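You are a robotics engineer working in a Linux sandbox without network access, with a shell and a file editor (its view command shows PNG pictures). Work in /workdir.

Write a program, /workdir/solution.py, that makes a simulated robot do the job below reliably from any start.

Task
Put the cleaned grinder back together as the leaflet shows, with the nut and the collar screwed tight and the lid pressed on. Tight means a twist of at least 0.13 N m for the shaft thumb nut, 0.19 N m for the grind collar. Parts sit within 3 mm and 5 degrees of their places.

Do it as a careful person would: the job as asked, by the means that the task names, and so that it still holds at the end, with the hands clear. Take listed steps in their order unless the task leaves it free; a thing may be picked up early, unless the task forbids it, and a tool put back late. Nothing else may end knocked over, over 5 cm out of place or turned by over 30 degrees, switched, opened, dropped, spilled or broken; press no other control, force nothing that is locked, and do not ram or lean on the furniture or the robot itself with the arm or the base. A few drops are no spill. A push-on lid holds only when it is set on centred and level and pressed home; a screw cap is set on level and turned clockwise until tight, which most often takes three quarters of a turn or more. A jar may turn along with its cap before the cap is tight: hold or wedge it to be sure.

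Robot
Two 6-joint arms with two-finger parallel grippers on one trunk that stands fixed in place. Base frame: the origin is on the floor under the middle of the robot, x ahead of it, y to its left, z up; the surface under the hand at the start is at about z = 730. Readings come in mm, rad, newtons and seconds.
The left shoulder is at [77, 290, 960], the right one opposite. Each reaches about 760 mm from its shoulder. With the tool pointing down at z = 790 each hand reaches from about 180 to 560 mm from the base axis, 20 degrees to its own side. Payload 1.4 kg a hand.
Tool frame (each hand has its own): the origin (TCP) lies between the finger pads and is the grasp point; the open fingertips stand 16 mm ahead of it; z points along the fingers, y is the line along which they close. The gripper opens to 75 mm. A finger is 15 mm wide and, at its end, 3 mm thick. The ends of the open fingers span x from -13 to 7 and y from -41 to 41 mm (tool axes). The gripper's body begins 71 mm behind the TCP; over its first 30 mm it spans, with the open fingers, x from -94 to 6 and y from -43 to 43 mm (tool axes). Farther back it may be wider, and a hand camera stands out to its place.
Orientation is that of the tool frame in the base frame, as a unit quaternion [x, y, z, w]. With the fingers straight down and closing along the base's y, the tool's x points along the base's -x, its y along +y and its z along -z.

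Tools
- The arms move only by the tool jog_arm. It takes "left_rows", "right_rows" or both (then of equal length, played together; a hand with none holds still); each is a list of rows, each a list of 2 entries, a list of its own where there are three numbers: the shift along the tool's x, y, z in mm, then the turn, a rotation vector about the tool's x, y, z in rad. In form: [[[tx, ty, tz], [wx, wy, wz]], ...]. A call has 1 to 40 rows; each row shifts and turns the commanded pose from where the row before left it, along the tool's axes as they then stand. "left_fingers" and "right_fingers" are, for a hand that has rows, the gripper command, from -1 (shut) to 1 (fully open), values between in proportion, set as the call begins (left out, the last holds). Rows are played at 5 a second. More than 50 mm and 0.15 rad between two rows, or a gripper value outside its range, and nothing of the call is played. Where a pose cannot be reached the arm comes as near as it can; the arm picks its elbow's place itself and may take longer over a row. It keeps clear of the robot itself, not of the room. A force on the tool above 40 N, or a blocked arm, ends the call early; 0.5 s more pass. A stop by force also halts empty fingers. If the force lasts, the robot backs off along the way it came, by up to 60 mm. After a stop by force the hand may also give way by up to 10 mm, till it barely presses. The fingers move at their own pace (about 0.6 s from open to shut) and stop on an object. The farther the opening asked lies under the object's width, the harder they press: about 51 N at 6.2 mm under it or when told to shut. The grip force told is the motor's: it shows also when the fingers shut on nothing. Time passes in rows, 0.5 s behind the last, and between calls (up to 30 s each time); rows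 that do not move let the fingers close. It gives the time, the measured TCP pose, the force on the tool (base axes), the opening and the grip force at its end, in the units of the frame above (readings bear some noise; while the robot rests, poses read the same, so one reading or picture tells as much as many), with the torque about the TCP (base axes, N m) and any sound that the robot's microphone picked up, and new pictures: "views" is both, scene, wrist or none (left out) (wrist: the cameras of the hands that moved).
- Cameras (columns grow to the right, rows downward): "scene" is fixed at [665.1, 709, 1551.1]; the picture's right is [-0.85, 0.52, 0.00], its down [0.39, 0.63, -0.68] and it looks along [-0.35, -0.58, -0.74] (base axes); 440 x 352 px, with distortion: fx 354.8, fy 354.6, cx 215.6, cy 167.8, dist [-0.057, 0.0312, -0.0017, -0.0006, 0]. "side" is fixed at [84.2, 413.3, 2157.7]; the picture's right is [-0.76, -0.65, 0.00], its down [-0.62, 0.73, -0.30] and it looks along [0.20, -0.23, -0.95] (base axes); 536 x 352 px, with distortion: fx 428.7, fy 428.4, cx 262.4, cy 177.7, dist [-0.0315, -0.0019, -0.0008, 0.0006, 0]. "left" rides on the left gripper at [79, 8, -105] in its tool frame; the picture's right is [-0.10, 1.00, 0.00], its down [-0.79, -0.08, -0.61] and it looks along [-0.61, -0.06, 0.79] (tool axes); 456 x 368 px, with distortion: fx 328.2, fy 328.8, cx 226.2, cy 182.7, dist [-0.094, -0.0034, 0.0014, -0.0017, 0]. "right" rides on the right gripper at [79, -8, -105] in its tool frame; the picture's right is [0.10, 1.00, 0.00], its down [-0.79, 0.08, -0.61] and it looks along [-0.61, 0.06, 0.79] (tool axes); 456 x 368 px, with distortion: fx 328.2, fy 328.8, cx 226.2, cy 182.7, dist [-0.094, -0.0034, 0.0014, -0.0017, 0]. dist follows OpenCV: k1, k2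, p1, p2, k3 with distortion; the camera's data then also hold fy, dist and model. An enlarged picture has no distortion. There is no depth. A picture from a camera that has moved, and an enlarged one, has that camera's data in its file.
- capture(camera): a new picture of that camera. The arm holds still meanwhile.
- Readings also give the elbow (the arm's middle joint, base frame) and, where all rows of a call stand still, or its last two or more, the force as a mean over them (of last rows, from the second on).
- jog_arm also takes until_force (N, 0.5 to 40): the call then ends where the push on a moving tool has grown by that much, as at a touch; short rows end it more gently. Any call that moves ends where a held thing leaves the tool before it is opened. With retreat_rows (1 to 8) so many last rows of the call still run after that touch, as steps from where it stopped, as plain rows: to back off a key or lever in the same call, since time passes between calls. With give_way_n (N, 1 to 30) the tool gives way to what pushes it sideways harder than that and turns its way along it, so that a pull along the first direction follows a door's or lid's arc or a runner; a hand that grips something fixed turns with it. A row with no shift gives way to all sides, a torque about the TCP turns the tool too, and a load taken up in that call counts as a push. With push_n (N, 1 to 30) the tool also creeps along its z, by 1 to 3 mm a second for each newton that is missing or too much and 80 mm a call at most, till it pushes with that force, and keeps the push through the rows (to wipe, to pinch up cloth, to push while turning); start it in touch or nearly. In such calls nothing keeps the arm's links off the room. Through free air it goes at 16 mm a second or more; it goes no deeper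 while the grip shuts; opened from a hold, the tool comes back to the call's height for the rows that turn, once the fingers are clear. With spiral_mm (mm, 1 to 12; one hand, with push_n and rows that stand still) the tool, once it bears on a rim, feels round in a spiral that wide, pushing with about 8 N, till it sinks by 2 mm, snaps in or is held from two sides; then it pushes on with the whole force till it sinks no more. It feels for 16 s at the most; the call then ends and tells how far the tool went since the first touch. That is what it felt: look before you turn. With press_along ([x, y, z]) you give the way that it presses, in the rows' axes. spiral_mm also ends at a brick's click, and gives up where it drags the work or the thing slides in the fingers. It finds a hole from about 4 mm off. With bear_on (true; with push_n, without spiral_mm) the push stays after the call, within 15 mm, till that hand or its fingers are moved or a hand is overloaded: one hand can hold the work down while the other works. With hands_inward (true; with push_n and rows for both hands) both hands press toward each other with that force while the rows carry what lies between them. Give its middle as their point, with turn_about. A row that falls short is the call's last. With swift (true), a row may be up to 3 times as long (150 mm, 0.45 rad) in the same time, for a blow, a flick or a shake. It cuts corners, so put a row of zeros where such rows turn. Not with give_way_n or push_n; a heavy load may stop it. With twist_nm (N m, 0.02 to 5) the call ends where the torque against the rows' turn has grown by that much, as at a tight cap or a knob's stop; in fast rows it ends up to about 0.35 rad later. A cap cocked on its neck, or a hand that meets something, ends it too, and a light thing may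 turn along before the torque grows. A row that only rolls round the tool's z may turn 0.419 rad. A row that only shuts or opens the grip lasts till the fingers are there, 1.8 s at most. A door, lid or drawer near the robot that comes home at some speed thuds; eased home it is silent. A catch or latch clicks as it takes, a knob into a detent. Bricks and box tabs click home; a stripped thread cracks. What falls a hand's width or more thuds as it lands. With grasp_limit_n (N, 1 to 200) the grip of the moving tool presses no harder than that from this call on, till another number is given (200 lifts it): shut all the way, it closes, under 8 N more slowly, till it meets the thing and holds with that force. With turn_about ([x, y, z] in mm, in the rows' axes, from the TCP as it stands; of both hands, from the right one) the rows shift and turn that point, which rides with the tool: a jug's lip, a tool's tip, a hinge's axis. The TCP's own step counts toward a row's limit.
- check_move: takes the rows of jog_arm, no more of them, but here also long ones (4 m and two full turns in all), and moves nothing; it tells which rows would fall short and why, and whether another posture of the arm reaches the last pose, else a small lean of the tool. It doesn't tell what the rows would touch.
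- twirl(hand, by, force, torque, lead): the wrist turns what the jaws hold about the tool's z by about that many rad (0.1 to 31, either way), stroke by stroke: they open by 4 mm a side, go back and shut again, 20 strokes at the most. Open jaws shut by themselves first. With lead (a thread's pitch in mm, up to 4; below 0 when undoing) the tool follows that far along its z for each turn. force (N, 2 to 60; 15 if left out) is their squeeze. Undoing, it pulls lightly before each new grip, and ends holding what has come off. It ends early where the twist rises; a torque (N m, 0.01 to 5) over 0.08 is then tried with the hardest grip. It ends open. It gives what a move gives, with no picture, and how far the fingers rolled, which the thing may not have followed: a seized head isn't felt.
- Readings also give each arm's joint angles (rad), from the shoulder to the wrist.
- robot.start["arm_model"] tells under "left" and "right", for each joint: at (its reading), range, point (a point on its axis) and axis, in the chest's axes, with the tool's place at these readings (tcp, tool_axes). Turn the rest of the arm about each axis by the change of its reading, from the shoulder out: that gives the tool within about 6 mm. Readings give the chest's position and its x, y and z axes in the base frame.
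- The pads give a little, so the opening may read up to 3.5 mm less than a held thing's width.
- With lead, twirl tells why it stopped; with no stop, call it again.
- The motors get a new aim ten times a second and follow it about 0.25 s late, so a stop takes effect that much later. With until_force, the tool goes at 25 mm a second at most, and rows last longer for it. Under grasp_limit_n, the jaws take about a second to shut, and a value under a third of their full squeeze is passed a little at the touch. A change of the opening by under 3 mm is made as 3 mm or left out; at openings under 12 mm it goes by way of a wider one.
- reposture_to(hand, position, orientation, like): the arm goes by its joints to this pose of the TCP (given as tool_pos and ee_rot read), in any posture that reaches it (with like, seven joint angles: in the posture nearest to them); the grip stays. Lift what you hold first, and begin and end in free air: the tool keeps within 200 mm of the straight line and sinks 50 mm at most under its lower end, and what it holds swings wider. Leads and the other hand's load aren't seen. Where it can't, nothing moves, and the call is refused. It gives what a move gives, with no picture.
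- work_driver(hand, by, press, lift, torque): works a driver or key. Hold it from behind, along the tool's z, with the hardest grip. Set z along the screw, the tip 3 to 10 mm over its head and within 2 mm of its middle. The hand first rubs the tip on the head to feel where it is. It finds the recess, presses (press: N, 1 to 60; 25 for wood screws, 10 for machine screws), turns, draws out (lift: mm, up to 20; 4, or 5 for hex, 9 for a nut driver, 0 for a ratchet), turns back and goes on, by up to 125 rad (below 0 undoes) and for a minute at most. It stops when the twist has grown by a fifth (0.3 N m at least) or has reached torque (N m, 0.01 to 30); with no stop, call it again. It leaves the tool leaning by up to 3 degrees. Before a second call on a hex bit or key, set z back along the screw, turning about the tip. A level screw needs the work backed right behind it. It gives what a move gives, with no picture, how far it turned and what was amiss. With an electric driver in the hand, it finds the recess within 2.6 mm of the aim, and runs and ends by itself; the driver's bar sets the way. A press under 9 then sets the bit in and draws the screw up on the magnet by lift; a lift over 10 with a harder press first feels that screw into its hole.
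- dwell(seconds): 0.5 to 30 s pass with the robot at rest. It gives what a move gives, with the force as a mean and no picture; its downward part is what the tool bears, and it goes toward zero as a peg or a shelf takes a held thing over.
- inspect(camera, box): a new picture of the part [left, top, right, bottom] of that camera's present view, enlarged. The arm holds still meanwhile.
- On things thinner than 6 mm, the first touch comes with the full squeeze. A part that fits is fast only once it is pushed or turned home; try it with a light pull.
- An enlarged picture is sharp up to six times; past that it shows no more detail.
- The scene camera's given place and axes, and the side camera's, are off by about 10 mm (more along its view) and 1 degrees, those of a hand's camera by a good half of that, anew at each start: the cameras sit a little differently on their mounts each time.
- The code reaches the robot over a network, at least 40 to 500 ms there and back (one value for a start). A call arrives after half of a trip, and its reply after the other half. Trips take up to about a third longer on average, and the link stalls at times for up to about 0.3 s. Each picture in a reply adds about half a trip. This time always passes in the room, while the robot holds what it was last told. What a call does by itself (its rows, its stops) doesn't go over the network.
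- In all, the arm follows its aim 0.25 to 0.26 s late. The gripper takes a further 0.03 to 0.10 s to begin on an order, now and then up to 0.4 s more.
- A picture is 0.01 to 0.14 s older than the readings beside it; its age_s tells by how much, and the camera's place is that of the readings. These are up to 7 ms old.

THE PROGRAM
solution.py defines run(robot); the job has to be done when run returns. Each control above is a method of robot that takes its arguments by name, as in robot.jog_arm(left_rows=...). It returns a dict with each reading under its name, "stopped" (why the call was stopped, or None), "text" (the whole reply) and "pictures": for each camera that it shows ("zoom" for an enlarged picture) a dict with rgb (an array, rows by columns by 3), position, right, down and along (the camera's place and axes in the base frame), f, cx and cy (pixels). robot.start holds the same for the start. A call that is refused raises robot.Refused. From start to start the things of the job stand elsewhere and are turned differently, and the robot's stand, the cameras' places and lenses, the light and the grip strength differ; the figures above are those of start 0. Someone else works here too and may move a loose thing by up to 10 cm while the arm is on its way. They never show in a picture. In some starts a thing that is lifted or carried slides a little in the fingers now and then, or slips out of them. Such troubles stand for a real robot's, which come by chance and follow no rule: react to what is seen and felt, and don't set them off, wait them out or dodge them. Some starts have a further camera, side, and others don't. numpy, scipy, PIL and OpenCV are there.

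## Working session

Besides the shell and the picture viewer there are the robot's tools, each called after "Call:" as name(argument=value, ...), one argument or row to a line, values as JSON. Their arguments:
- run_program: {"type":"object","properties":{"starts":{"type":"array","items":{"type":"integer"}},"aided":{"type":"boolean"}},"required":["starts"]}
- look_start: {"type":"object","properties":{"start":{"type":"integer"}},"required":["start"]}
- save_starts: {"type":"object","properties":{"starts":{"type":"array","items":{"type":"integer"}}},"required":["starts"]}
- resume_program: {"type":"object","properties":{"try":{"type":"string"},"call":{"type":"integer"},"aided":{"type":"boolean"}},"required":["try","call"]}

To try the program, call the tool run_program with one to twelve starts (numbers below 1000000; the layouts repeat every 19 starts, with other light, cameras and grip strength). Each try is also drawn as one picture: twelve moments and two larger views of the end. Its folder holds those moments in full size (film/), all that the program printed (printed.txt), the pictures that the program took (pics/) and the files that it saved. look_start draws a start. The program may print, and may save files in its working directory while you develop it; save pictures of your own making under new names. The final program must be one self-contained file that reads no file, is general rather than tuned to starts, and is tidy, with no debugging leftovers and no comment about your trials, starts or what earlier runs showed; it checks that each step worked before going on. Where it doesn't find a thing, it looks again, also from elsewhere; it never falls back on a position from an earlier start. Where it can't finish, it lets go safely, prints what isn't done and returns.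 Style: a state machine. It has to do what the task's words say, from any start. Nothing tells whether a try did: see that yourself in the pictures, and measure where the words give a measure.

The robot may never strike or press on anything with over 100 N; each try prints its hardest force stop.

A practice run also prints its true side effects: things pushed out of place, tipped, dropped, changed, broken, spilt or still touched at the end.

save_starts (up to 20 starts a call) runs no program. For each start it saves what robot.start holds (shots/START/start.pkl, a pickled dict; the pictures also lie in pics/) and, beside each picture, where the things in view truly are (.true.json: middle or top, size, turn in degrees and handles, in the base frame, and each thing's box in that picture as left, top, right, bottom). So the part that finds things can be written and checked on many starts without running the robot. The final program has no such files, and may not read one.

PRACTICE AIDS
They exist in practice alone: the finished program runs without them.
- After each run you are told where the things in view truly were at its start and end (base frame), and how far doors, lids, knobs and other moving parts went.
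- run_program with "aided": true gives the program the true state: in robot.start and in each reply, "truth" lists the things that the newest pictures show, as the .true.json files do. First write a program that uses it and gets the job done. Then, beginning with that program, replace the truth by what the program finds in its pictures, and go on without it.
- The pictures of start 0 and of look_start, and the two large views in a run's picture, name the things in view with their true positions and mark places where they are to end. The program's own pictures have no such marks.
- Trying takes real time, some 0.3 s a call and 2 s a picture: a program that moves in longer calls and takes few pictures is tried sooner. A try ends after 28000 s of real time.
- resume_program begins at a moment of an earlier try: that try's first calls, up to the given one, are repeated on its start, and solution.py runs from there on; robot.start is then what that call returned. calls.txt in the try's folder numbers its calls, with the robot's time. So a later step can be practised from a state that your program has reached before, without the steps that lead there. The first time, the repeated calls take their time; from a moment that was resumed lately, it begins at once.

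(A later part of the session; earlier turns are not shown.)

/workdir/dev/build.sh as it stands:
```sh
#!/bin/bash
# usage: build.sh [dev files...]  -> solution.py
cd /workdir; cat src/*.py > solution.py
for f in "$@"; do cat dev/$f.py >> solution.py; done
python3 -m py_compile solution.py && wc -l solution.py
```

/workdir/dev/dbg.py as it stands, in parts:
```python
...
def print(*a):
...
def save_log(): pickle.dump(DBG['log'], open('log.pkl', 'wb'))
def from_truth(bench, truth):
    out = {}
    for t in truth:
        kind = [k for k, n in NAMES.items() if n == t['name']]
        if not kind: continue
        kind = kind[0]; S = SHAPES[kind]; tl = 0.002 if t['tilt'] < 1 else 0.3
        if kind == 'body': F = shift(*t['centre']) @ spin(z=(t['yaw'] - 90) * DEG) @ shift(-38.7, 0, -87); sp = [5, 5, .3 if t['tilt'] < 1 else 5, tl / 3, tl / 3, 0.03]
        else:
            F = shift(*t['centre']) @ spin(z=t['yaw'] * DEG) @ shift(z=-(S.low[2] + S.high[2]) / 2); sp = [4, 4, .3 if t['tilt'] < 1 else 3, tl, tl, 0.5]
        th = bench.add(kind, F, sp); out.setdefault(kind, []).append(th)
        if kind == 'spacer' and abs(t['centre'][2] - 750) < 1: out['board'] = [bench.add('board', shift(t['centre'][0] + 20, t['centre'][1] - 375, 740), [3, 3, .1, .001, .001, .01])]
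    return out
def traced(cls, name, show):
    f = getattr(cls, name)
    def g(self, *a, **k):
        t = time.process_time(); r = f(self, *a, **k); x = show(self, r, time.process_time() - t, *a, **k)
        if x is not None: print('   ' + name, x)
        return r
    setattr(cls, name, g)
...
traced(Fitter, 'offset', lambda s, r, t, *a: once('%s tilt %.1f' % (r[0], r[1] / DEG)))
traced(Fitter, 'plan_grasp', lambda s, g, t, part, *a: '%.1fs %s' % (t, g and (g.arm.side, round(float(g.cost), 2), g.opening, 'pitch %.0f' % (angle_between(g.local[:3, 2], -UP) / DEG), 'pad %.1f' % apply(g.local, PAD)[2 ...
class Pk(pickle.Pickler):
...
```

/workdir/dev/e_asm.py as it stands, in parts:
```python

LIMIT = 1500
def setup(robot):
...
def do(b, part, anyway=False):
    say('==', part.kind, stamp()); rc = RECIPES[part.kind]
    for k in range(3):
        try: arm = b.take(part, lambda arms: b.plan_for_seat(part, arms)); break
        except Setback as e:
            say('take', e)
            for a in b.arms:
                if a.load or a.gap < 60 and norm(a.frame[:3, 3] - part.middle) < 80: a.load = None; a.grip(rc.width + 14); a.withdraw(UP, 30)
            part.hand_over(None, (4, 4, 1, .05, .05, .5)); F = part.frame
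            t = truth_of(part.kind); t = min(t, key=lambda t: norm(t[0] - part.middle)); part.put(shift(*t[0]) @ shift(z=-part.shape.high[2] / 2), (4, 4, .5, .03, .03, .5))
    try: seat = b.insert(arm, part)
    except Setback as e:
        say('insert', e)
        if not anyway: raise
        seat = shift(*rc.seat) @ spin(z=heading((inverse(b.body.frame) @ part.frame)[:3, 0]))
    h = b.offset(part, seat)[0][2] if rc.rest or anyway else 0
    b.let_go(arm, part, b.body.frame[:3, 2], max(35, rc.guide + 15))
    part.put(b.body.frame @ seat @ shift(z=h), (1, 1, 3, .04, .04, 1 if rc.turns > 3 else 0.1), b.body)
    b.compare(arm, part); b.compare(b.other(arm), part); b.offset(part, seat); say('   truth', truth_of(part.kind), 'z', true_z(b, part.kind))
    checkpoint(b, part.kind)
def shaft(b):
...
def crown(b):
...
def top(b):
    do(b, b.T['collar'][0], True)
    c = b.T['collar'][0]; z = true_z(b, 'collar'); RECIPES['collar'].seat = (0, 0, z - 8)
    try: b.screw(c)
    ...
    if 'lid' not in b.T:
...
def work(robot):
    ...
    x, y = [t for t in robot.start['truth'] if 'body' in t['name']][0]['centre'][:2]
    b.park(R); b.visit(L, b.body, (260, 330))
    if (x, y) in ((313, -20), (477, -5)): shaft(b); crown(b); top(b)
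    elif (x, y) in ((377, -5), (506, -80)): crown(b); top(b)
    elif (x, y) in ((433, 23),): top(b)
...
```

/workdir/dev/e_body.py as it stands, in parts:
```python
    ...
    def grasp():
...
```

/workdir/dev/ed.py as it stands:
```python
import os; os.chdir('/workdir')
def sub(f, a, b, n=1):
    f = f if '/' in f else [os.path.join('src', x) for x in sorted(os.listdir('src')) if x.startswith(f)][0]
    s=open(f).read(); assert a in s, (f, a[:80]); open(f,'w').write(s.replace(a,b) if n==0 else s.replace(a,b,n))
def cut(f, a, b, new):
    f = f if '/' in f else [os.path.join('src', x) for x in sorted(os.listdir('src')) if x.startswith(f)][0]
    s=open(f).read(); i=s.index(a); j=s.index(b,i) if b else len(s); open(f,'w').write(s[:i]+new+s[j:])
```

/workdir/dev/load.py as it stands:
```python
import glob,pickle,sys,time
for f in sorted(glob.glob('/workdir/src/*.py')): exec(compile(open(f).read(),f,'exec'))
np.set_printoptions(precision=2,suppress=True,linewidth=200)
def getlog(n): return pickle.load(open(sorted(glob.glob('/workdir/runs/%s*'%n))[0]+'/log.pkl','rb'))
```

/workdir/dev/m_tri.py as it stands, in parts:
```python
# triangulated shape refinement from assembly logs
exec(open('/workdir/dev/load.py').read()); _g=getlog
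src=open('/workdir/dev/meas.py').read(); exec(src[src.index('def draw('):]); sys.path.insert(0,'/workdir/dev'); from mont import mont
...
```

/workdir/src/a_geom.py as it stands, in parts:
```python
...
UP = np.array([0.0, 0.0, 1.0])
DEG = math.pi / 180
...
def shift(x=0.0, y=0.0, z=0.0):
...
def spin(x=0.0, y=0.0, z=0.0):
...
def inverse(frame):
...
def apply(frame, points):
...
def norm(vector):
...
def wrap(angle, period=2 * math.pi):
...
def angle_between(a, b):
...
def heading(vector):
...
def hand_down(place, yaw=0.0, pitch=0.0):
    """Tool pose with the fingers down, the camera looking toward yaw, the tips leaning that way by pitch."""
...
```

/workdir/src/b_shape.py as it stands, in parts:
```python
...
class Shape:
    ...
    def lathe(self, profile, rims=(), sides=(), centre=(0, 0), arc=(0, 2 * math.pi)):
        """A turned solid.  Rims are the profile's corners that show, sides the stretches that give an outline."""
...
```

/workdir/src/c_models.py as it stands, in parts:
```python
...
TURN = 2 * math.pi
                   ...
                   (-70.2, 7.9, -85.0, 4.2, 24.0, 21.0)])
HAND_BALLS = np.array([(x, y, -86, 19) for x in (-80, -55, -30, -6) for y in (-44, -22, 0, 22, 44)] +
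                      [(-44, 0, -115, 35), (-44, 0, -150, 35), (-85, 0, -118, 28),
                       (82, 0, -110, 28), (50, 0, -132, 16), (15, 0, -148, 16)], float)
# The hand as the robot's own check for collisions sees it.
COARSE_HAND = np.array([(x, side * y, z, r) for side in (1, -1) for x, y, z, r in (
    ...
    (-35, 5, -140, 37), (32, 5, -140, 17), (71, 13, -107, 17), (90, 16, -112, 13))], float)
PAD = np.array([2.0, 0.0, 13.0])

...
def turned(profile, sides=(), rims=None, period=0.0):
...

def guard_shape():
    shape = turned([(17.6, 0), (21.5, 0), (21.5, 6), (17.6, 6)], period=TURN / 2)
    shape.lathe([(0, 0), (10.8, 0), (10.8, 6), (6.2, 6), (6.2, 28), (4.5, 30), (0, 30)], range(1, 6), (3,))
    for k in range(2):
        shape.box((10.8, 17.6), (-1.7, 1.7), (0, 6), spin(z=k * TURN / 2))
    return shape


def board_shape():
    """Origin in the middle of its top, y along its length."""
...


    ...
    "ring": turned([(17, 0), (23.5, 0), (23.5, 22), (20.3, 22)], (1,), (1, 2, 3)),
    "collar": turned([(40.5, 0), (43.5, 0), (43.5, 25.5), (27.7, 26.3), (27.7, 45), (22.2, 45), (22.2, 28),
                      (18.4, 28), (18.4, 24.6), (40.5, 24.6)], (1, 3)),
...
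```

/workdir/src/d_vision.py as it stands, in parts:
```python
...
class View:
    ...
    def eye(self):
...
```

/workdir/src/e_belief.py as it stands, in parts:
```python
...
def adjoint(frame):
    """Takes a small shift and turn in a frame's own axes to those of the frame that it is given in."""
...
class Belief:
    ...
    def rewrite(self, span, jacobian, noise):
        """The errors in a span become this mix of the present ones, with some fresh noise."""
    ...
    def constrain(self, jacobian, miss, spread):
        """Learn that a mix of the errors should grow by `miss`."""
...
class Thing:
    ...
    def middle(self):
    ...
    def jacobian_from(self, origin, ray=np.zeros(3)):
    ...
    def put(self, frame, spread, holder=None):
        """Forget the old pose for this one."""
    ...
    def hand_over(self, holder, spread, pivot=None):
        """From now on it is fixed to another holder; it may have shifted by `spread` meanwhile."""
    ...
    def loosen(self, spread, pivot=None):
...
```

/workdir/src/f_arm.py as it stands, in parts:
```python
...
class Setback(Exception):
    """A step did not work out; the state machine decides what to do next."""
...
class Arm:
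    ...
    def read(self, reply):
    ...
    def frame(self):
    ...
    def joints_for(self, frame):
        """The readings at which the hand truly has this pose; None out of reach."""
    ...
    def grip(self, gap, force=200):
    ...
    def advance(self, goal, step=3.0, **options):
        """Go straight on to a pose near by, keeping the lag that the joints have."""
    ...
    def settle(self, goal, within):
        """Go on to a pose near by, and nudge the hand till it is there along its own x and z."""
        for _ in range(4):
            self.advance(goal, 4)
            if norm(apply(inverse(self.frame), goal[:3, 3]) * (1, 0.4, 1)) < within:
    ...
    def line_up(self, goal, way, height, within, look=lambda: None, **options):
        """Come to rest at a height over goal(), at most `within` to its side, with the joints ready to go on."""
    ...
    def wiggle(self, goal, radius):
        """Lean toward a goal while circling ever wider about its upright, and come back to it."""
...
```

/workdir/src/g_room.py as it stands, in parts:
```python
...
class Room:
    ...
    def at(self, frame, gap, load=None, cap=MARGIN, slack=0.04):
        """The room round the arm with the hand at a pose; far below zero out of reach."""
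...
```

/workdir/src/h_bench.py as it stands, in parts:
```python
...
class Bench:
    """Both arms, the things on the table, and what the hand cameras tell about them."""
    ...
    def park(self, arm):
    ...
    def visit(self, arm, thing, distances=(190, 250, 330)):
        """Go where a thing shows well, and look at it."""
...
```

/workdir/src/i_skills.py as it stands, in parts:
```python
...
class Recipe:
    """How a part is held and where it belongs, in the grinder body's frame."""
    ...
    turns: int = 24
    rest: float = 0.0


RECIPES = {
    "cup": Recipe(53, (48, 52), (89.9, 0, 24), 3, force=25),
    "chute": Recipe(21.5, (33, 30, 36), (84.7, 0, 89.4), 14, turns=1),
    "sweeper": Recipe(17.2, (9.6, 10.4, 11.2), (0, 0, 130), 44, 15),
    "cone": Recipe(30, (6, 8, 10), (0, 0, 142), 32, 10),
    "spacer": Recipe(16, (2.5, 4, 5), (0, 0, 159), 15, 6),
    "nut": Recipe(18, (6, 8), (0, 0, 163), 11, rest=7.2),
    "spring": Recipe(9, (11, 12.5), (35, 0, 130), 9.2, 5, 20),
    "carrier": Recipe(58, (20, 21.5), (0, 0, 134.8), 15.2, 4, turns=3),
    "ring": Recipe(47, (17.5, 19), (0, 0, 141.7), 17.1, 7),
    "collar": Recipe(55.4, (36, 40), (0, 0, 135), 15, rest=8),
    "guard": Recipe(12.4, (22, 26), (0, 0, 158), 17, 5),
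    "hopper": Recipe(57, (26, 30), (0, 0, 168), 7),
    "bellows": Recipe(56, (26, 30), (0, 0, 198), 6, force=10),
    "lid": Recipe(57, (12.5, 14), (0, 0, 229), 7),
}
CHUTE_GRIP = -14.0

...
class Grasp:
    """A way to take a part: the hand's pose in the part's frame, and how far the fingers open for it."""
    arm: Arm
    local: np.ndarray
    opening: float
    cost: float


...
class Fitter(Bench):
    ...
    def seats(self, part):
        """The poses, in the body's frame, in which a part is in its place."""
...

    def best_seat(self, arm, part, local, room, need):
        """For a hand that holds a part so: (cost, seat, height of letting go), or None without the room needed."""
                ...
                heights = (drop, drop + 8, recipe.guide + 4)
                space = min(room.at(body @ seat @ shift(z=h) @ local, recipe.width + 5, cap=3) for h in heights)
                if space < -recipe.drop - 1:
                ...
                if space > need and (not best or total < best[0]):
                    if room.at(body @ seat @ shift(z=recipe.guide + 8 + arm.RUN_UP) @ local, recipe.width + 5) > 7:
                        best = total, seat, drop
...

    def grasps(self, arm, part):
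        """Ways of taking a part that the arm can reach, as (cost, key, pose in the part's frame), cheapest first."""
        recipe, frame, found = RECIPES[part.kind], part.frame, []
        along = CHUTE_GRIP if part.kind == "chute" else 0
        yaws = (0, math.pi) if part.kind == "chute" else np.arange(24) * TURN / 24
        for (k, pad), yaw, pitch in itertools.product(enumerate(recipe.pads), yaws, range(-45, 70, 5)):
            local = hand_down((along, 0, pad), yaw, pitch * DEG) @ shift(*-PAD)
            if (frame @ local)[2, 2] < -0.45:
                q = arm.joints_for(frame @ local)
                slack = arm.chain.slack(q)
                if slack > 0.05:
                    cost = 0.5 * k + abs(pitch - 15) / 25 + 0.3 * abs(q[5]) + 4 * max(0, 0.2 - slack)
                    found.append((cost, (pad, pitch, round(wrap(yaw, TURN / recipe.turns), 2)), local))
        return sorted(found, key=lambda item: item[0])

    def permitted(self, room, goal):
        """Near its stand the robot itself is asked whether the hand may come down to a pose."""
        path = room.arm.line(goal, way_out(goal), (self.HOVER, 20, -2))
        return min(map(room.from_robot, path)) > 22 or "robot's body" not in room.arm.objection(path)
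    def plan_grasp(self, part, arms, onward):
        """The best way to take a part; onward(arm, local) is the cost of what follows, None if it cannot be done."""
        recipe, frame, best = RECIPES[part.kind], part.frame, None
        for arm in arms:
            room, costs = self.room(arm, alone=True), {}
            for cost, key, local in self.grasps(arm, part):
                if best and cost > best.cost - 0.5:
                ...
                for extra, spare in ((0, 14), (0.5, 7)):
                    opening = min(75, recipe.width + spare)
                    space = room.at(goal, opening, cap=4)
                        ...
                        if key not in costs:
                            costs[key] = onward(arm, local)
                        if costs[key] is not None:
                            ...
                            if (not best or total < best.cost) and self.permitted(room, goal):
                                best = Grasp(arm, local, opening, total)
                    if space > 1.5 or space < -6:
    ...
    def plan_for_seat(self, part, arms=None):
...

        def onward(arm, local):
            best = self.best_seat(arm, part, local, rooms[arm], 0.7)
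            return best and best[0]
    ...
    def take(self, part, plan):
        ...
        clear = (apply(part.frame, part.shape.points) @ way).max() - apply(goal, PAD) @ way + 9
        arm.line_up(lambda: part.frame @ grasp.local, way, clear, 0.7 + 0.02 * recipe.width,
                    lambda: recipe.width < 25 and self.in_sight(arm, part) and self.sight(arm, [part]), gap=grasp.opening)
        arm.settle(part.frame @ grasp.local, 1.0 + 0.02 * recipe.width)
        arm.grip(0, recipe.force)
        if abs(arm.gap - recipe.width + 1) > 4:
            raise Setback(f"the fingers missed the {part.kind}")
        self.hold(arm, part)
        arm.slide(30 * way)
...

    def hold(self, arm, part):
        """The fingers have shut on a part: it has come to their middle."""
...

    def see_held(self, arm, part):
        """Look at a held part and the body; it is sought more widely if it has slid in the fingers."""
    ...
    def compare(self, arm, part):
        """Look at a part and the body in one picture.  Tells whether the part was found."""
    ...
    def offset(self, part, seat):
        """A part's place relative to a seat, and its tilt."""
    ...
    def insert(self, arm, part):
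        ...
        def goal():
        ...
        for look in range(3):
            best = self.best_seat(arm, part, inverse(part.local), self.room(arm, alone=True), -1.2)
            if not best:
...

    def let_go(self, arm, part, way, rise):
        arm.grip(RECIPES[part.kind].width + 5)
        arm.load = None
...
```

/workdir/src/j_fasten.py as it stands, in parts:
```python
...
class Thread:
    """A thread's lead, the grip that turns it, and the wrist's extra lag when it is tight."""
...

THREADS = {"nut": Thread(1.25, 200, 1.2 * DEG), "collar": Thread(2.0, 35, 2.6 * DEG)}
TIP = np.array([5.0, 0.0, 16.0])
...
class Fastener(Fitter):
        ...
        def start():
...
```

View /workdir/tmp/a.png

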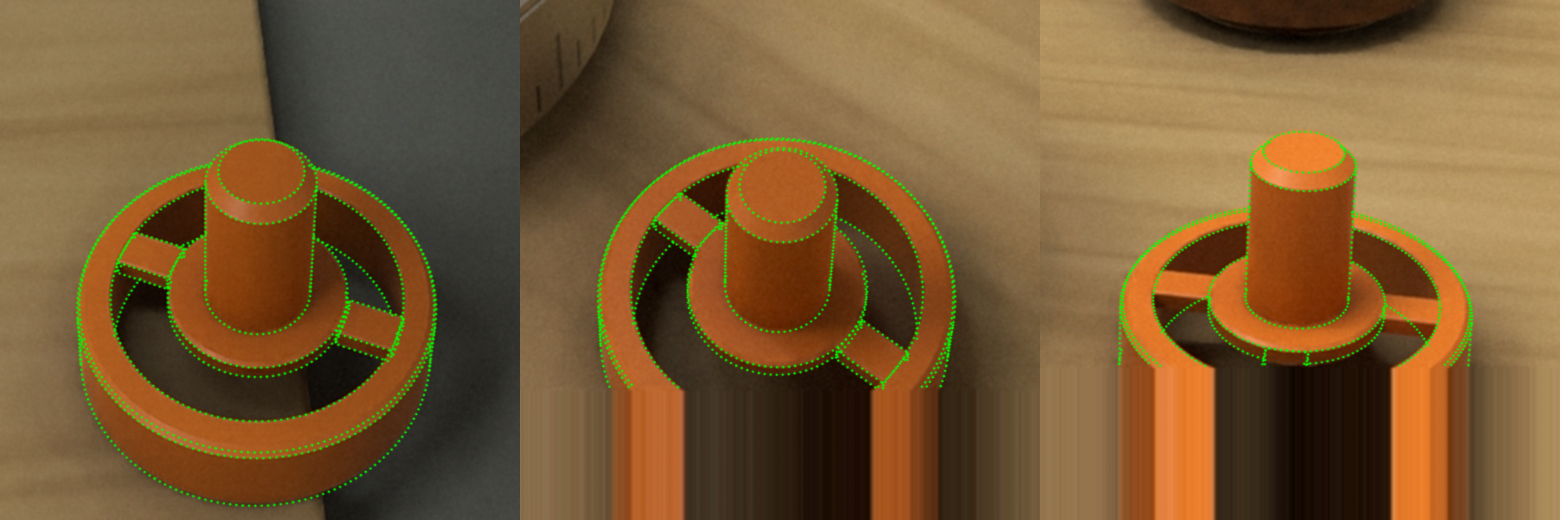

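```bash
cd /workdir; python3 - <<'E'
exec(open('/workdir/dev/ed.py').read())
cut('c_',"def guard_shape():","def board_shape",'''def guard_shape():
    shape = turned([(17.55, 0.5), (21.5, 0.9), (21.5, 9.8), (17.55, 10)], (1,))
    shape.lathe([(0, 8.4), (10.8, 8.4), (10.8, 10), (6.3, 10), (6.3, 28.4), (4.9, 30), (0, 30)], range(1, 6), (3,))
    return shape


''')
cut('c_','    "collar": turned','    "guard"','''    "collar": turned([(40.5, 0), (44, 0), (44, 23.2), (44, 25.3), (43.05, 26.4), (28.3, 26.4), (28.3, 45), (23.5, 45),
                      (22.6, 43.9), (22.6, 26.2), (18.9, 26.2), (18.9, 23.1), (40.5, 23.1)], (1, 5),
                     (0, 1, 2, 3, 4, 5, 6, 7, 8, 10, 11)),
''')
sub('c_','PAD = np.array([2.0, 0.0, 13.0])','PAD = np.array([1.3, 0.0, 13.0])')
sub('i_','Recipe(9, (11, 12.5), (35, 0, 130), 9.2, 5, 20)','Recipe(9, (12.7,), (35, 0, 130), 9.2, 6, 20)')
sub('i_','Recipe(55.4, (36, 40), (0, 0, 135), 15, rest=8)','Recipe(57, (36, 40), (0, 0, 138.6), 11.4, rest=8)')
sub('i_','(0, 0, 158), 17, 5)','(0, 0, 164.8), 18.8, 8)')
sub('i_','(0, 0, 168), 7)','(0, 0, 176.6), 7)')
sub('i_','(0, 0, 198), 6,','(0, 0, 206.6), 6,')
sub('i_','(0, 0, 229), 7)','(0, 0, 237.6), 7)')
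E
cat > dev/off.py <<'E'
exec(open('/workdir/dev/load.py').read())
_s=open('/workdir/dev/dbg.py').read(); exec(_s[_s.index('NAMES ='):_s.index('DBG =')]); exec(_s[_s.index('def from_truth'):_s.index('def traced')])
class Fake:
    class Refused(Exception): pass
    def __init__(s,n): s.start=pickle.load(open('/workdir/shots/%d/start.pkl'%n,'rb'))
    def check_move(s,**k): return {}
import json
def truth(n):
    out={}
    for f in glob.glob('/workdir/shots/%d/pics/*.true.json'%n):
        d=json.load(open(f)); d=d if isinstance(d,list) else d.get('things',d)
        for t in d: out[t['name'],tuple(t['centre'])]=t
    return list(out.values())
def bench(n,cls=None):
    Bench.calibrate=lambda *a:None
    b=(cls or Fastener)(Fake(n)); b.T=from_truth(b,truth(n)); b.body=b.T['body'][0]; return b
E
head -c 600 shots/0/pics/*scene.true.json; cat > tmp/p.py <<'E'
exec(open('/workdir/dev/off.py').read())
for n in range(19):
    b=bench(n); F=b.body.frame; cup=apply(F,(89.9,0,24))
    print(n,'shaft',F[:2,3].round(),'cup at',cup[:2].round(),'heading %.0f'%(heading(F[:3,0])/DEG),[round(norm((cup-a.chain.base)[:2])) for a in b.arms],[t['tilt'] for t in truth(n) if 'body' in t['name']])
E
python3 tmp/p.py
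```

```text
{"time_s": 0.0, "things": [{"name": "blue grinder body", "centre": [488.0, 5.0, 827.0], "size": [110.0, 180.0, 174.0], "yaw": 82.0, "tilt": 0, "foot_top_z": [740.0, 914.0], "box": [111, 126, 177, 194]}, {"name": "catch cup", "centre": [401.0, 115.0, 769.0], "size": [53.0, 53.0, 58.0], "yaw": -82.0, "tilt": 0, "foot_top_z": [740.0, 798.0], "box": [176, 168, 196, 195]}, {"name": "grinder chute", "centre": [319.0, 210.0, 757.0], "size": [22.0, 50.0, 40.0], "yaw": -172.0, "tilt": 23, "foot_top_z": [729.0, 785.0], "box": [219, 184, 237, 204]}, {"name": "brass sweeper", "centre": [320.0, 375.0, 746.0 shaft [450.  10.] cup at [539.  -2.] heading -8 [566, 564] [0]
1 shaft [467. -77.] cup at [557. -84.] heading -5 [628, 542] [0]
2 shaft [373. -28.] cup at [287.  -5.] heading 165 [380, 372] [4]
3 shaft [325.  80.] cup at [235.  73.] heading -176 [286, 412] [4]
4 shaft [580. -33.] cup at [498.   4.] heading 156 [529, 533] [0]
5 shaft [516.  45.] cup at [426.  45.] heading -180 [446, 503] [0]
6 shaft [ 567. -164.] cup at [ 495. -217.] heading -144 [675, 442] [4]
7 shaft [352. -21.] cup at [262. -19.] heading 179 [378, 346] [0]
8 shaft [562.   7.] cup at [574. -82.] heading -82 [640, 559] [7]
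9 shaft [ 466. -105.] cup at [ 376. -105.] heading -180 [514, 371] [0]
10 shaft [516.  -5.] cup at [426.  -5.] heading -180 [476, 470] [0]
11 shaft [416.  -5.] cup at [326.  -5.] heading -180 [405, 397] [0]
12 shaft [ 243. -135.] cup at [ 333. -142.] heading -4 [519, 316] [0]
13 shaft [394.  25.] cup at [484.  20.] heading -3 [508, 531] [0]
14 shaft [357.  80.] cup at [273. 111.] heading 160 [285, 462] [0]
15 shaft [473.  99.] cup at [383.  97.] heading -179 [381, 512] [0]
16 shaft [443.   2.] cup at [454. -87.] heading -83 [552, 448] [0]
17 shaft [521. -58.] cup at [445. -10.] heading 148 [494, 482] [8]
18 shaft [416.  -5.] cup at [326.  -5.] heading -180 [405, 397] [0]
```

```bash
cd /workdir; cat > tmp/p.py <<'E'
exec(open('/workdir/dev/off.py').read())
kind=sys.argv[1]
for n in map(int,sys.argv[2].split(',')):
    b=bench(n); part=b.T[kind][0]; rc=RECIPES[kind]
    if kind=='chute': b.T['cup'][0].put(b.body.frame@shift(*RECIPES['cup'].seat),[1]*6,b.body)
    for arm in b.arms:
        room=b.room(arm,[part],alone=True); out=[]
        for pad in rc.pads[:2]:
          for pitch in range(-45,70,10):
            best=(-100,)
            for yaw in ((0,math.pi) if kind=='chute' else np.arange(24)*TURN/24):
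                local=hand_down((CHUTE_GRIP if kind=='chute' else 0,0,pad),yaw,pitch*DEG)@shift(*-PAD)
                G=b.body.frame@shift(*rc.seat)
                s=min(room.at(G@shift(z=h)@local,rc.width+5,cap=8) for h in (0,8,rc.guide+4))
                s2=room.at(G@shift(z=rc.guide+30)@local,rc.width+5)
                best=max(best,(round(s,1),round(s2),round(yaw/DEG)))
            if best[0]>-12: out.append('%d/%d:%s'%(pad,pitch,best))
        print(n,arm.side,' '.join(out))
E
python3 tmp/p.py cup 0,1,8,12,13; python3 tmp/p.py chute 0,1,6,8,12,13,16,7,4
```

```text
0 left 48/-45:(-1.4, 0, 90) 48/-35:(-1.9, 1, 90) 48/-25:(-4.6, -100, 90) 48/25:(-3.4, 8, 330) 48/35:(-7.5, -2, 285) 48/45:(-3.6, 0, 270) 48/55:(-3.4, 1, 270) 48/65:(-1.4, 0, 270) 52/-45:(-1.4, 1, 90) 52/-35:(-1.9, 1, 90) 52/-25:(-4.6, -100, 90) 52/25:(-3.1, 10, 330) 52/35:(-7.2, -1, 285) 52/45:(-3.6, 1, 270) 52/55:(-2.9, 1, 270) 52/65:(-1.1, 1, 270)
0 right 48/-45:(5.4, 3, 285) 48/-35:(2.7, 2, 285) 48/-25:(1.1, 2, 285) 48/25:(-3.4, 8, 30) 48/35:(-3.9, 1, 90) 48/45:(-1.4, 2, 105) 48/55:(0.8, 3, 105) 48/65:(0.3, 3, 105) 52/-45:(3.5, 3, 285) 52/-35:(2.3, 3, 285) 52/-25:(1.1, 3, 285) 52/25:(-3.1, 10, 30) 52/35:(-3.9, 1, 90) 52/45:(-1.4, 3, 105) 52/55:(0.9, 3, 105) 52/65:(2.0, 3, 105)
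1 left 48/35:(-11.7, -100, 330) 48/45:(-7.7, -100, 285) 48/55:(-5.9, -4, 285) 48/65:(-1.4, 0, 270) 52/35:(-7.7, -100, 330) 52/45:(-6.2, -100, 285) 52/55:(-5.9, -3, 285) 52/65:(-1.1, 1, 270)
1 right 48/-45:(-1.4, 0, 270) 48/-35:(-1.9, 1, 270) 48/-25:(-4.6, 1, 270) 48/-15:(-8.1, 1, 270) 48/-5:(-7.9, 1, 270) 48/25:(-3.4, 8, 330) 48/35:(-3.9, 1, 90) 48/45:(-3.6, 0, 90) 48/55:(0.8, -100, 105) 48/65:(-8.6, 0, 90) 52/-45:(-1.4, 1, 270) 52/-35:(-1.9, 1, 270) 52/-25:(-4.6, 1, 270) 52/-15:(-4.6, 1, 270) 52/-5:(-5.7, -100, 270) 52/25:(-3.1, 10, 330) 52/35:(-3.9, 1, 90) 52/45:(-3.6, 1, 90) 52/55:(-2.9, 1, 90) 52/65:(-4.6, 1, 90)
8 left 48/45:(-7.7, -3, 75) 48/55:(-3.4, 1, 90) 52/45:(-6.2, -1, 75) 52/55:(-2.9, 1, 90)
8 right 48/-45:(8.0, 14, 345) 48/-35:(8.0, 14, 345) 48/-25:(8.0, 14, 345) 48/-15:(8.0, 14, 345) 48/25:(4.7, 14, 150) 48/35:(8.0, 14, 165) 48/45:(8.0, 14, 165) 48/55:(8.0, 14, 165) 48/65:(8.0, 14, 165) 52/-45:(8.0, 14, 345) 52/-35:(8.0, 14, 345) 52/-25:(8.0, 14, 345) 52/-15:(8.0, 14, 345) 52/25:(5.1, 14, 150) 52/35:(8.0, 14, 165) 52/45:(8.0, 14, 165) 52/55:(8.0, 14, 165) 52/65:(8.0, 14, 165)
12 left 48/-45:(8.0, 11, 45) 48/-35:(8.0, 11, 45) 48/-25:(8.0, 11, 45) 48/-15:(8.0, 11, 45) 48/-5:(8.0, 11, 45) 48/5:(5.5, -100, 45) 48/15:(-2.7, 14, 330) 48/25:(-3.4, 8, 330) 48/35:(5.0, 9, 225) 48/45:(8.0, 11, 225) 48/55:(8.0, 12, 225) 48/65:(8.0, 6, 240) 52/-45:(8.0, 5, 60) 52/-35:(8.0, 11, 45) 52/-25:(8.0, 11, 45) 52/-15:(8.0, 11, 45) 52/-5:(8.0, -100, 45) 52/5:(6.8, -100, 45) 52/15:(0.8, 14, 330) 52/25:(-0.0, -100, 225) 52/35:(5.9, 10, 225) 52/45:(8.0, 12, 225) 52/55:(8.0, -100, 225) 52/65:(7.7, 6, 240)
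12 right 48/-45:(8.0, 14, 330) 48/-35:(8.0, 14, 345) 48/-25:(8.0, 14, 345) 48/-15:(8.0, 14, 345) 48/-5:(8.0, 14, 345) 48/5:(8.0, 14, 330) 48/15:(-2.7, 14, 330) 48/25:(-3.4, 8, 330) 48/35:(-1.7, 4, 120) 48/45:(2.7, 4, 120) 48/55:(0.8, 3, 105) 48/65:(3.0, 3, 105) 52/-45:(8.0, 14, 330) 52/-35:(8.0, 14, 345) 52/-25:(8.0, 14, 345) 52/-15:(8.0, 14, 345) 52/-5:(8.0, 14, 345) 52/5:(8.0, 14, 330) 52/15:(0.8, 14, 330) 52/25:(-0.0, 8, 135) 52/35:(-1.1, 4, 120) 52/45:(2.7, 5, 120) 52/55:(0.9, 3, 105) 52/65:(3.0, 3, 105)
13 left 48/-45:(5.4, 3, 75) 48/-35:(2.7, 2, 75) 48/-25:(1.1, 2, 75) 48/-15:(5.6, -100, 60) 48/-5:(2.7, 3, 60) 48/5:(5.5, -100, 45) 48/15:(-2.7, 14, 330) 48/25:(-3.4, 8, 330) 48/35:(-1.7, -100, 240) 48/45:(-1.4, 2, 255) 48/55:(0.8, 3, 255) 48/65:(3.0, 3, 255) 52/-45:(3.5, 3, 75) 52/-35:(2.3, 3, 75) 52/-25:(1.1, 3, 75) 52/-15:(5.1, -100, 60) 52/-5:(2.7, 3, 60) 52/5:(6.8, -100, 45) 52/15:(0.8, 14, 330) 52/25:(-3.1, 10, 330) 52/35:(-1.1, -100, 240) 52/45:(-1.4, 3, 255) 52/55:(0.9, 3, 255) 52/65:(3.0, 3, 255)
13 right 48/-45:(5.4, 3, 285) 48/-35:(2.7, 2, 285) 48/-25:(8.0, -100, 300) 48/-15:(-1.1, 1, 285) 48/-5:(-4.9, 1, 285) 48/15:(-2.7, 14, 30) 48/25:(-3.4, 8, 330) 48/35:(-3.4, 2, 105) 48/45:(-1.4, 2, 105) 48/55:(0.8, 3, 105) 48/65:(-6.1, -4, 75) 52/-45:(3.5, 3, 285) 52/-35:(2.3, 3, 285) 52/-25:(1.1, 3, 285) 52/-15:(-1.1, 2, 285) 52/-5:(-4.1, 1, 285) 52/15:(0.8, 14, 30) 52/25:(-3.1, 10, 30) 52/35:(-2.4, 2, 105) 52/45:(-1.4, 3, 105) 52/55:(0.9, 3, 105) 52/65:(-5.0, -4, 75)
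0 left 33/25:(8.0, 14, 0) 33/35:(5.5, 14, 0) 33/45:(-0.9, 14, 0) 33/55:(-7.3, 14, 0) 33/65:(-7.1, 7, 0) 30/25:(8.0, 14, 0) 30/35:(2.8, 14, 0) 30/45:(-3.9, 14, 0) 30/55:(-10.3, 13, 0) 30/65:(-7.1, 7, 0)
0 right 33/25:(8.0, -100, 0) 33/35:(5.5, 14, 0) 33/45:(-0.9, 14, 0) 33/55:(-7.3, 14, 0) 33/65:(-7.1, 7, 0) 30/25:(8.0, -100, 0) 30/35:(2.8, 14, 0) 30/45:(-3.9, 14, 0) 30/55:(-10.3, 13, 0) 30/65:(-7.1, 7, 0)
1 left 33/45:(-0.9, 14, 0) 33/55:(-7.3, 14, 0) 33/65:(-7.1, 7, 0) 30/45:(-3.9, 14, 0) 30/55:(-10.3, 13, 0) 30/65:(-7.1, 7, 0)
1 right 33/25:(8.0, 14, 0) 33/35:(5.5, 14, 0) 33/45:(-0.9, 14, 0) 33/55:(-7.3, 14, 0) 33/65:(-7.1, 7, 0) 30/25:(8.0, 14, 0) 30/35:(2.8, 14, 0) 30/45:(-3.9, 14, 0) 30/55:(-10.3, 13, 0) 30/65:(-7.1, 7, 0)
6 left 
6 right 33/5:(3.6, 14, 180) 33/15:(8.0, 14, 180) 33/25:(8.0, 14, 180) 33/35:(8.0, 14, 180) 33/45:(8.0, 14, 180) 33/55:(8.0, 14, 180) 33/65:(8.0, 14, 180) 30/5:(1.3, 14, 180) 30/15:(8.0, 14, 180) 30/25:(8.0, 14, 180) 30/35:(8.0, 14, 180) 30/45:(8.0, 14, 180) 30/55:(8.0, 14, 180) 30/65:(8.0, 14, 180)
8 left 33/55:(-7.3, 14, 0) 33/65:(-7.1, 7, 0) 30/55:(-10.3, 13, 0) 30/65:(-7.1, 7, 0)
8 right 
12 left 33/-35:(-5.9, 10, 180) 33/-25:(-4.2, 14, 180) 33/-15:(-4.9, 14, 180) 33/15:(8.0, -100, 0) 33/25:(8.0, 14, 0) 33/35:(5.5, 14, 0) 33/45:(-0.9, 14, 0) 33/55:(-7.3, 14, 0) 33/65:(-7.1, 7, 0) 30/-35:(-7.6, 10, 180) 30/-25:(-4.2, 14, 180) 30/-15:(-4.9, 14, 180) 30/15:(8.0, -100, 0) 30/25:(8.0, 14, 0) 30/35:(2.8, 14, 0) 30/45:(-3.9, 14, 0) 30/55:(-10.3, 13, 0) 30/65:(-7.1, 7, 0)
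12 right 33/-25:(8.0, -100, 0) 33/-15:(8.0, 14, 0) 33/-5:(8.0, 14, 0) 33/5:(8.0, 14, 0) 33/15:(8.0, 14, 0) 33/25:(8.0, 14, 0) 33/35:(5.5, 14, 0) 33/45:(-0.9, 14, 0) 33/55:(-7.3, 14, 0) 33/65:(-7.1, 7, 0) 30/-25:(8.0, -100, 0) 30/-15:(8.0, 14, 0) 30/-5:(8.0, 14, 0) 30/5:(8.0, 14, 0) 30/15:(8.0, 14, 0) 30/25:(8.0, 14, 0) 30/35:(2.8, 14, 0) 30/45:(-3.9, 14, 0) 30/55:(-10.3, 13, 0) 30/65:(-7.1, 7, 0)
13 left 33/15:(8.0, 14, 0) 33/25:(8.0, 14, 0) 33/35:(5.5, 14, 0) 33/45:(-0.9, 14, 0) 33/55:(-7.3, 14, 0) 33/65:(-7.1, 7, 0) 30/15:(8.0, 14, 0) 30/25:(8.0, 14, 0) 30/35:(2.8, 14, 0) 30/45:(-3.9, 14, 0) 30/55:(-10.3, 13, 0) 30/65:(-7.1, 7, 0)
13 right 33/25:(8.0, 14, 0) 33/35:(5.5, 14, 0) 33/45:(-0.9, 14, 0) 33/55:(-7.3, 14, 0) 33/65:(-7.1, 7, 0) 30/15:(8.0, -100, 0) 30/25:(8.0, 14, 0) 30/35:(2.8, 14, 0) 30/45:(-3.9, 14, 0) 30/55:(-10.3, 13, 0) 30/65:(-7.1, 7, 0)
16 left 33/25:(8.0, 14, 0) 33/35:(5.5, 14, 0) 33/45:(-0.9, 14, 0) 33/55:(-7.3, 14, 0) 33/65:(-7.1, 7, 0) 30/25:(8.0, 14, 0) 30/35:(2.8, 14, 0) 30/45:(-3.9, 14, 0) 30/55:(-10.3, 13, 0) 30/65:(-7.1, 7, 0)
16 right 33/-45:(8.0, 14, 0) 33/-35:(8.0, 14, 0) 33/-25:(8.0, 14, 0) 33/-15:(8.0, 14, 0) 33/-5:(8.0, 14, 0) 33/5:(8.0, 14, 0) 33/15:(8.0, 14, 180) 33/25:(8.0, 14, 180) 33/35:(8.0, 14, 180) 33/45:(8.0, 14, 180) 33/55:(8.0, 14, 180) 33/65:(8.0, 14, 180) 30/-45:(8.0, 14, 0) 30/-35:(8.0, 14, 0) 30/-25:(8.0, 14, 0) 30/-15:(8.0, 14, 0) 30/-5:(8.0, 14, 0) 30/5:(8.0, 14, 0) 30/15:(8.0, 14, 180) 30/25:(8.0, 14, 180) 30/35:(8.0, 14, 180) 30/45:(8.0, 14, 180) 30/55:(8.0, 14, 180) 30/65:(8.0, 14, 180)
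7 left 33/-45:(8.0, 14, 0) 33/-35:(8.0, 14, 0) 33/-25:(8.0, 14, 0) 33/-15:(8.0, 14, 0) 33/-5:(-2.8, 14, 180) 33/5:(3.6, 14, 180) 33/15:(8.0, 14, 180) 33/25:(8.0, 14, 180) 33/35:(8.0, 14, 180) 33/45:(8.0, 14, 180) 33/55:(5.1, 14, 180) 30/-45:(8.0, 14, 0) 30/-35:(8.0, 14, 0) 30/-25:(8.0, 14, 0) 30/-15:(8.0, 14, 0) 30/-5:(-3.9, 14, 180) 30/5:(1.3, 14, 180) 30/15:(8.0, 14, 180) 30/25:(8.0, 14, 180) 30/35:(8.0, 14, 180) 30/45:(8.0, 14, 180) 30/55:(2.1, 14, 180)
7 right 33/-45:(8.0, 14, 0) 33/-35:(8.0, 14, 0) 33/-25:(8.0, 14, 0) 33/-15:(8.0, 14, 0) 33/-5:(-2.8, 14, 180) 33/5:(3.6, 14, 180) 33/15:(8.0, 14, 180) 33/25:(8.0, 14, 180) 33/35:(8.0, 14, 180) 33/45:(8.0, 14, 180) 33/55:(4.7, 14, 180) 30/-45:(8.0, 14, 0) 30/-35:(8.0, 14, 0) 30/-25:(8.0, 14, 0) 30/-15:(8.0, 14, 0) 30/-5:(-3.9, 14, 180) 30/5:(1.3, 14, 180) 30/15:(8.0, 14, 180) 30/25:(8.0, 14, 180) 30/35:(8.0, 14, 180) 30/45:(8.0, 14, 180) 30/55:(1.7, 14, 180)
4 left 33/25:(8.0, 14, 180) 33/35:(8.0, 14, 180) 33/45:(8.0, 14, 180) 33/55:(8.0, 14, 180) 33/65:(8.0, 14, 180) 30/25:(8.0, 14, 180) 30/35:(8.0, 14, 180) 30/45:(8.0, 14, 180) 30/55:(8.0, 14, 180) 30/65:(8.0, 14, 180)
4 right 33/-45:(8.0, 14, 0) 33/-35:(8.0, 14, 0) 33/-25:(8.0, 14, 0) 33/-15:(8.0, 14, 0) 33/35:(8.0, 14, 180) 33/45:(8.0, 14, 180) 33/55:(8.0, 14, 180) 33/65:(8.0, 14, 180) 30/-45:(8.0, 14, 0) 30/-35:(8.0, 14, 0) 30/-25:(8.0, 14, 0) 30/-15:(8.0, 14, 0) 30/35:(8.0, 14, 180) 30/45:(8.0, 14, 180) 30/55:(8.0, 14, 180) 30/65:(8.0, 14, 180)
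```

```bash
cd /workdir; python3 - <<'E'
exec(open('/workdir/dev/ed.py').read())
cut('c_','HAND_BALLS = ','# The hand as the robot','''HAND_BALLS = np.array([(x, y, z, 8) for x in np.linspace(-87, -1, 8) for y in np.linspace(-36, 36, 7) for z in (-78, -94)] +
                      [(-44, 0, -115, 35), (-44, 0, -150, 35), (-85, 0, -118, 28),
                       (82, 0, -110, 28), (50, 0, -132, 16), (15, 0, -148, 16)], float)
''')
sub('i_','''    rest: float = 0.0
''','''    rest: float = 0.0
    wall: float = 0.0
''')
sub('i_','Recipe(53, (48, 52), (89.9, 0, 24), 3, force=25)','Recipe(53, (48, 52), (89.9, 0, 24), 3, force=25, wall=24.6)')
sub('i_','CHUTE_GRIP = -14.0','CHUTE_GRIP, WALL_GRIP = -14.0, 4.0')
sub('i_','''    local: np.ndarray
    opening: float
''','''    local: np.ndarray
    width: float
    opening: float
''')
sub('i_','def best_seat(self, arm, part, local, room, need):','def best_seat(self, arm, part, local, width, room, need):')
sub('i_','local, recipe.width + 5, cap=3)','local, width + 5, cap=3)')
sub('i_','local, recipe.width + 5) > 7','local, width + 5) > 7')
cut('i_','    def grasps(','    def permitted','''    def grasps(self, arm, part):
        """Ways of taking a part that the arm can reach, as (cost, key, pose in the part's frame, width), cheapest first."""
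        recipe, frame, found = RECIPES[part.kind], part.frame, []
        along = CHUTE_GRIP if part.kind == "chute" else 0
        yaws = (0, math.pi) if part.kind == "chute" else np.arange(24) * TURN / 24
        sides = {0, recipe.wall, -recipe.wall}
        for (k, pad), side, yaw, pitch in itertools.product(enumerate(recipe.pads), sides, yaws, range(-45, 70, 5)):
            local = shift(x=along) @ spin(z=yaw) @ hand_down((0, side, pad), 0, pitch * DEG) @ shift(*-PAD)
            if (frame @ local)[2, 2] < -0.45:
                q = arm.joints_for(frame @ local)
                slack = arm.chain.slack(q)
                if slack > 0.05:
                    cost = 0.5 * k + bool(side) + abs(pitch - 15) / 25 + 0.3 * abs(q[5]) + 4 * max(0, 0.2 - slack)
                    key = pad, side, pitch, round(wrap(yaw, TURN / recipe.turns), 2)
                    found.append((cost, key, local, WALL_GRIP if side else recipe.width))
        return sorted(found, key=lambda item: item[0])

''')
sub('i_','onward(arm, local) is the cost','onward(arm, local, width) is the cost')
sub('i_','        recipe, frame, best = RECIPES[part.kind], part.frame, None','        frame, best = part.frame, None')
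sub('i_','for cost, key, local in self.grasps','for cost, key, local, width in self.grasps')
sub('i_','opening = min(75, recipe.width + spare)','opening = min(75, width + spare)')
sub('i_','costs[key] = onward(arm, local)','costs[key] = onward(arm, local, width)')
sub('i_','Grasp(arm, local, opening, total)','Grasp(arm, local, width, opening, total)')
sub('i_','''        def onward(arm, local):
            best = self.best_seat(arm, part, local, rooms''','''        def onward(arm, local, width):
            best = self.best_seat(arm, part, local, width, rooms''')
sub('i_','0.7 + 0.02 * recipe.width,','0.7 + 0.02 * grasp.width,')
sub('i_','lambda: recipe.width < 25','lambda: grasp.width < 25')
sub('i_','1.0 + 0.02 * recipe.width)','1.0 + 0.02 * grasp.width)')
sub('i_','''        if abs(arm.gap - recipe.width + 1) > 4:
            raise Setback(f"the fingers missed the {part.kind}")
        self.hold(arm, part)''','''        if abs(arm.gap - grasp.width + 1) > min(4, 0.6 * grasp.width):
            raise Setback(f"the fingers missed the {part.kind}")
        self.hold(arm, part, grasp)''')
cut('i_','    def hold(','    def see_held','''    def hold(self, arm, part, grasp):
        """The fingers have shut on a part: it has come to their middle."""
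        arm.load = part
        axis = np.array([CHUTE_GRIP if part.kind == "chute" else 0, 0, apply(grasp.local, PAD)[2]])
        unsure = angle_between(part.frame[:3, 2], UP) > 0.1 or grasp.width == WALL_GRIP
        part.hand_over(arm, (0.4, 0.4, 0.3, 0.03, 0.03, 0.06) * np.array(3 if unsure else 1), axis)
        across = np.r_[part.local[1, :3], 0, 0, 0]
        self.belief.rewrite(part.span, np.eye(len(self.belief.mean))[part.span], 9 * np.outer(across, across))
        jacobian = np.array([part.local[1, :3] @ adjoint(shift(*-axis))[:3], np.r_[0, 0, 0, np.cross(UP, across[:3])]])
        miss = apply(inverse(grasp.local), axis)[1] - apply(part.local, axis)[1], -part.local[1, 2]
        self.belief.constrain(jacobian @ part.jacobian_from(arm), np.array(miss), (0.2 + 0.6 * unsure, 0.02))

''')
sub('i_','inverse(part.local), self.room(arm, alone=True), -1.2)','inverse(part.local), arm.gap + 1, self.room(arm, alone=True), -1.2)')
cut('i_','        for _ in range(4):\n            arm.line_up(goal, way, clear','    def let_go','''
        def look():
            return [self.compare(camera, part) for camera in (arm, watcher) if camera]

        def height():
            return self.offset(part, seat)[0][2]

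        for _ in range(4):
            arm.line_up(goal, way, clear, 0.8, look)
            for level, radius in ((max(recipe.guide - 5, drop), min(4, 0.3 * recipe.width)), (drop, 2.5)):
                aim = shift(*((level - 2) * way)) @ goal()
                if height() > level - 1:
                    arm.advance(aim, 2 if level > recipe.guide - 6 else 4)
                if height() > level + 1:
                    arm.wiggle(shift(*(-2 * way)) @ aim, radius)
                if height() > level + 1.5:
                    break
            part.loosen((0.5, 0.5, 1, 0.04, 0.04, 0.03), apply(inverse(part.local), PAD))
            look()
            if height() < recipe.rest + recipe.drop + 1.5:
                return seat
        raise Setback(f"the {part.kind} does not go in")

''')
sub('i_','arm.grip(RECIPES[part.kind].width + 5)','arm.grip(max(arm.gap + 6, 13))')
sub('i_','def let_go(self, arm, part, way, rise)','def let_go(self, arm, way, rise)')
sub('dev/e_asm.py','b.let_go(arm, part, ','b.let_go(arm, ')
sub('dev/e_asm.py','b.park(R); b.visit(L, b.body, (260, 330))','b.park(R); b.visit(L, b.body, (260, 330)); b.park(L); b.visit(R, b.body, (260, 330))')
sub('dev/e_asm.py','(0, 0, z - 8)','(0, 0, z - 12); RECIPES["collar"].rest = 12')
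sub('dev/e_asm.py','z + 28','z + 26.2')
sub('dev/dbg.py',"'pad %.1f' % apply(g.local, PAD)[2]","'pad %s' % apply(g.local, PAD)")
sub('j_','Thread(2.0, 35,','Thread(1.5, 35,')
E
cat > tmp/p.py <<'E'
exec(open('/workdir/dev/off.py').read())
ORDER='cup chute sweeper cone spacer nut spring spring spring carrier ring collar guard hopper bellows lid'.split()
for n in map(int,sys.argv[1].split(',')):
    b=bench(n); out=[]; t0=time.time()
    for kind in ORDER[:int(sys.argv[2])]:
        if not b.T.get(kind): out.append(kind+':?'); continue
        part=b.T[kind].pop()
        g=b.plan_for_seat(part)
        if not g and kind not in ():
            F=part.frame; res=None
            for y in (300,-300):
              for yaw in ((0,1.57,3.14,-1.57) if kind=='chute' else (0,)):
                part.put(shift(400,y*1.8,730)@spin(z=yaw),[1]*6); res=res or b.plan_for_seat(part)
            out.append('%s:%s'%(kind.upper(),'restage' if res else 'NO'))
        elif g.cost>2: out.append('%s:%s%.1f/p%.0f'%(kind,g.arm.side[0],g.cost,angle_between(g.local[:3,2],-UP)/DEG))
        part.put(b.body.frame@b.seats(part)[0],[1]*6,b.body)
    print(n,' '.join(out),'%.0fs'%(time.time()-t0),flush=True)
E
cp tmp/p.py dev/o_feas.py; (timeout 500 python3 dev/o_feas.py 0,1,2,3,4,5,6,7,8 16 > tmp/f1.txt 2>&1 &) ; timeout 500 python3 dev/o_feas.py 9,10,11,12,13,14,15,16,17 16 > tmp/f2.txt 2>&1; cat tmp/f1.txt tmp/f2.txt
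```

```text
0 CHUTE:restage lid:? 19s
1 chute:l3.1/p45 nut:l2.3/p30 lid:? 11s
2 lid:? 12s
3 chute:l2.2/p10 lid:? 16s
4 sweeper:l2.3/p45 cone:l2.5/p45 nut:r2.6/p40 spring:l2.3/p45 ring:l2.2/p45 lid:? 12s
5 lid:? 11s
6 cone:r2.2/p25 NUT:restage spring:? RING:restage 20s
7 guard:r2.2/p15 lid:? 19s
9 CHUTE:restage cone:l2.3/p35 nut:r2.2/p35 spring:? 19s
10 CHUTE:restage lid:? 13s
11 CHUTE:restage nut:l2.6/p5 lid:? 17s
12 CHUTE:restage lid:? 18s
13 lid:? 14s
14 lid:? 12s
15 lid:? 14s
16 CHUTE:restage spring:? spring:? collar:r2.1/p50 8s
17 nut:l2.2/p35 lid:? 15s
```

```bash
cd /workdir; cat tmp/f1.txt | tail -1; python3 - <<'E'
exec(open('/workdir/dev/ed.py').read())
cut('dev/e_asm.py',"    if (x, y) in ((313",None,'''    if (x, y) in ((477, -5),): shaft(b)
    elif (x, y) in ((313, -20), (377, -5), (506, -80)): crown(b); top(b)
    elif (x, y) in ((433, 23),): top(b)
    else: do(b, T['cup'][0]); do(b, T['chute'][0], True)
''')
sub('dev/e_asm.py','LIMIT = 1500','LIMIT = 1000')
E
dev/build.sh dbg e_common e_asm
```

```text
8 CHUTE:NO sweeper:l2.2/p35 nut:l2.4/p35 lid:? 17s
1996 solution.py
```

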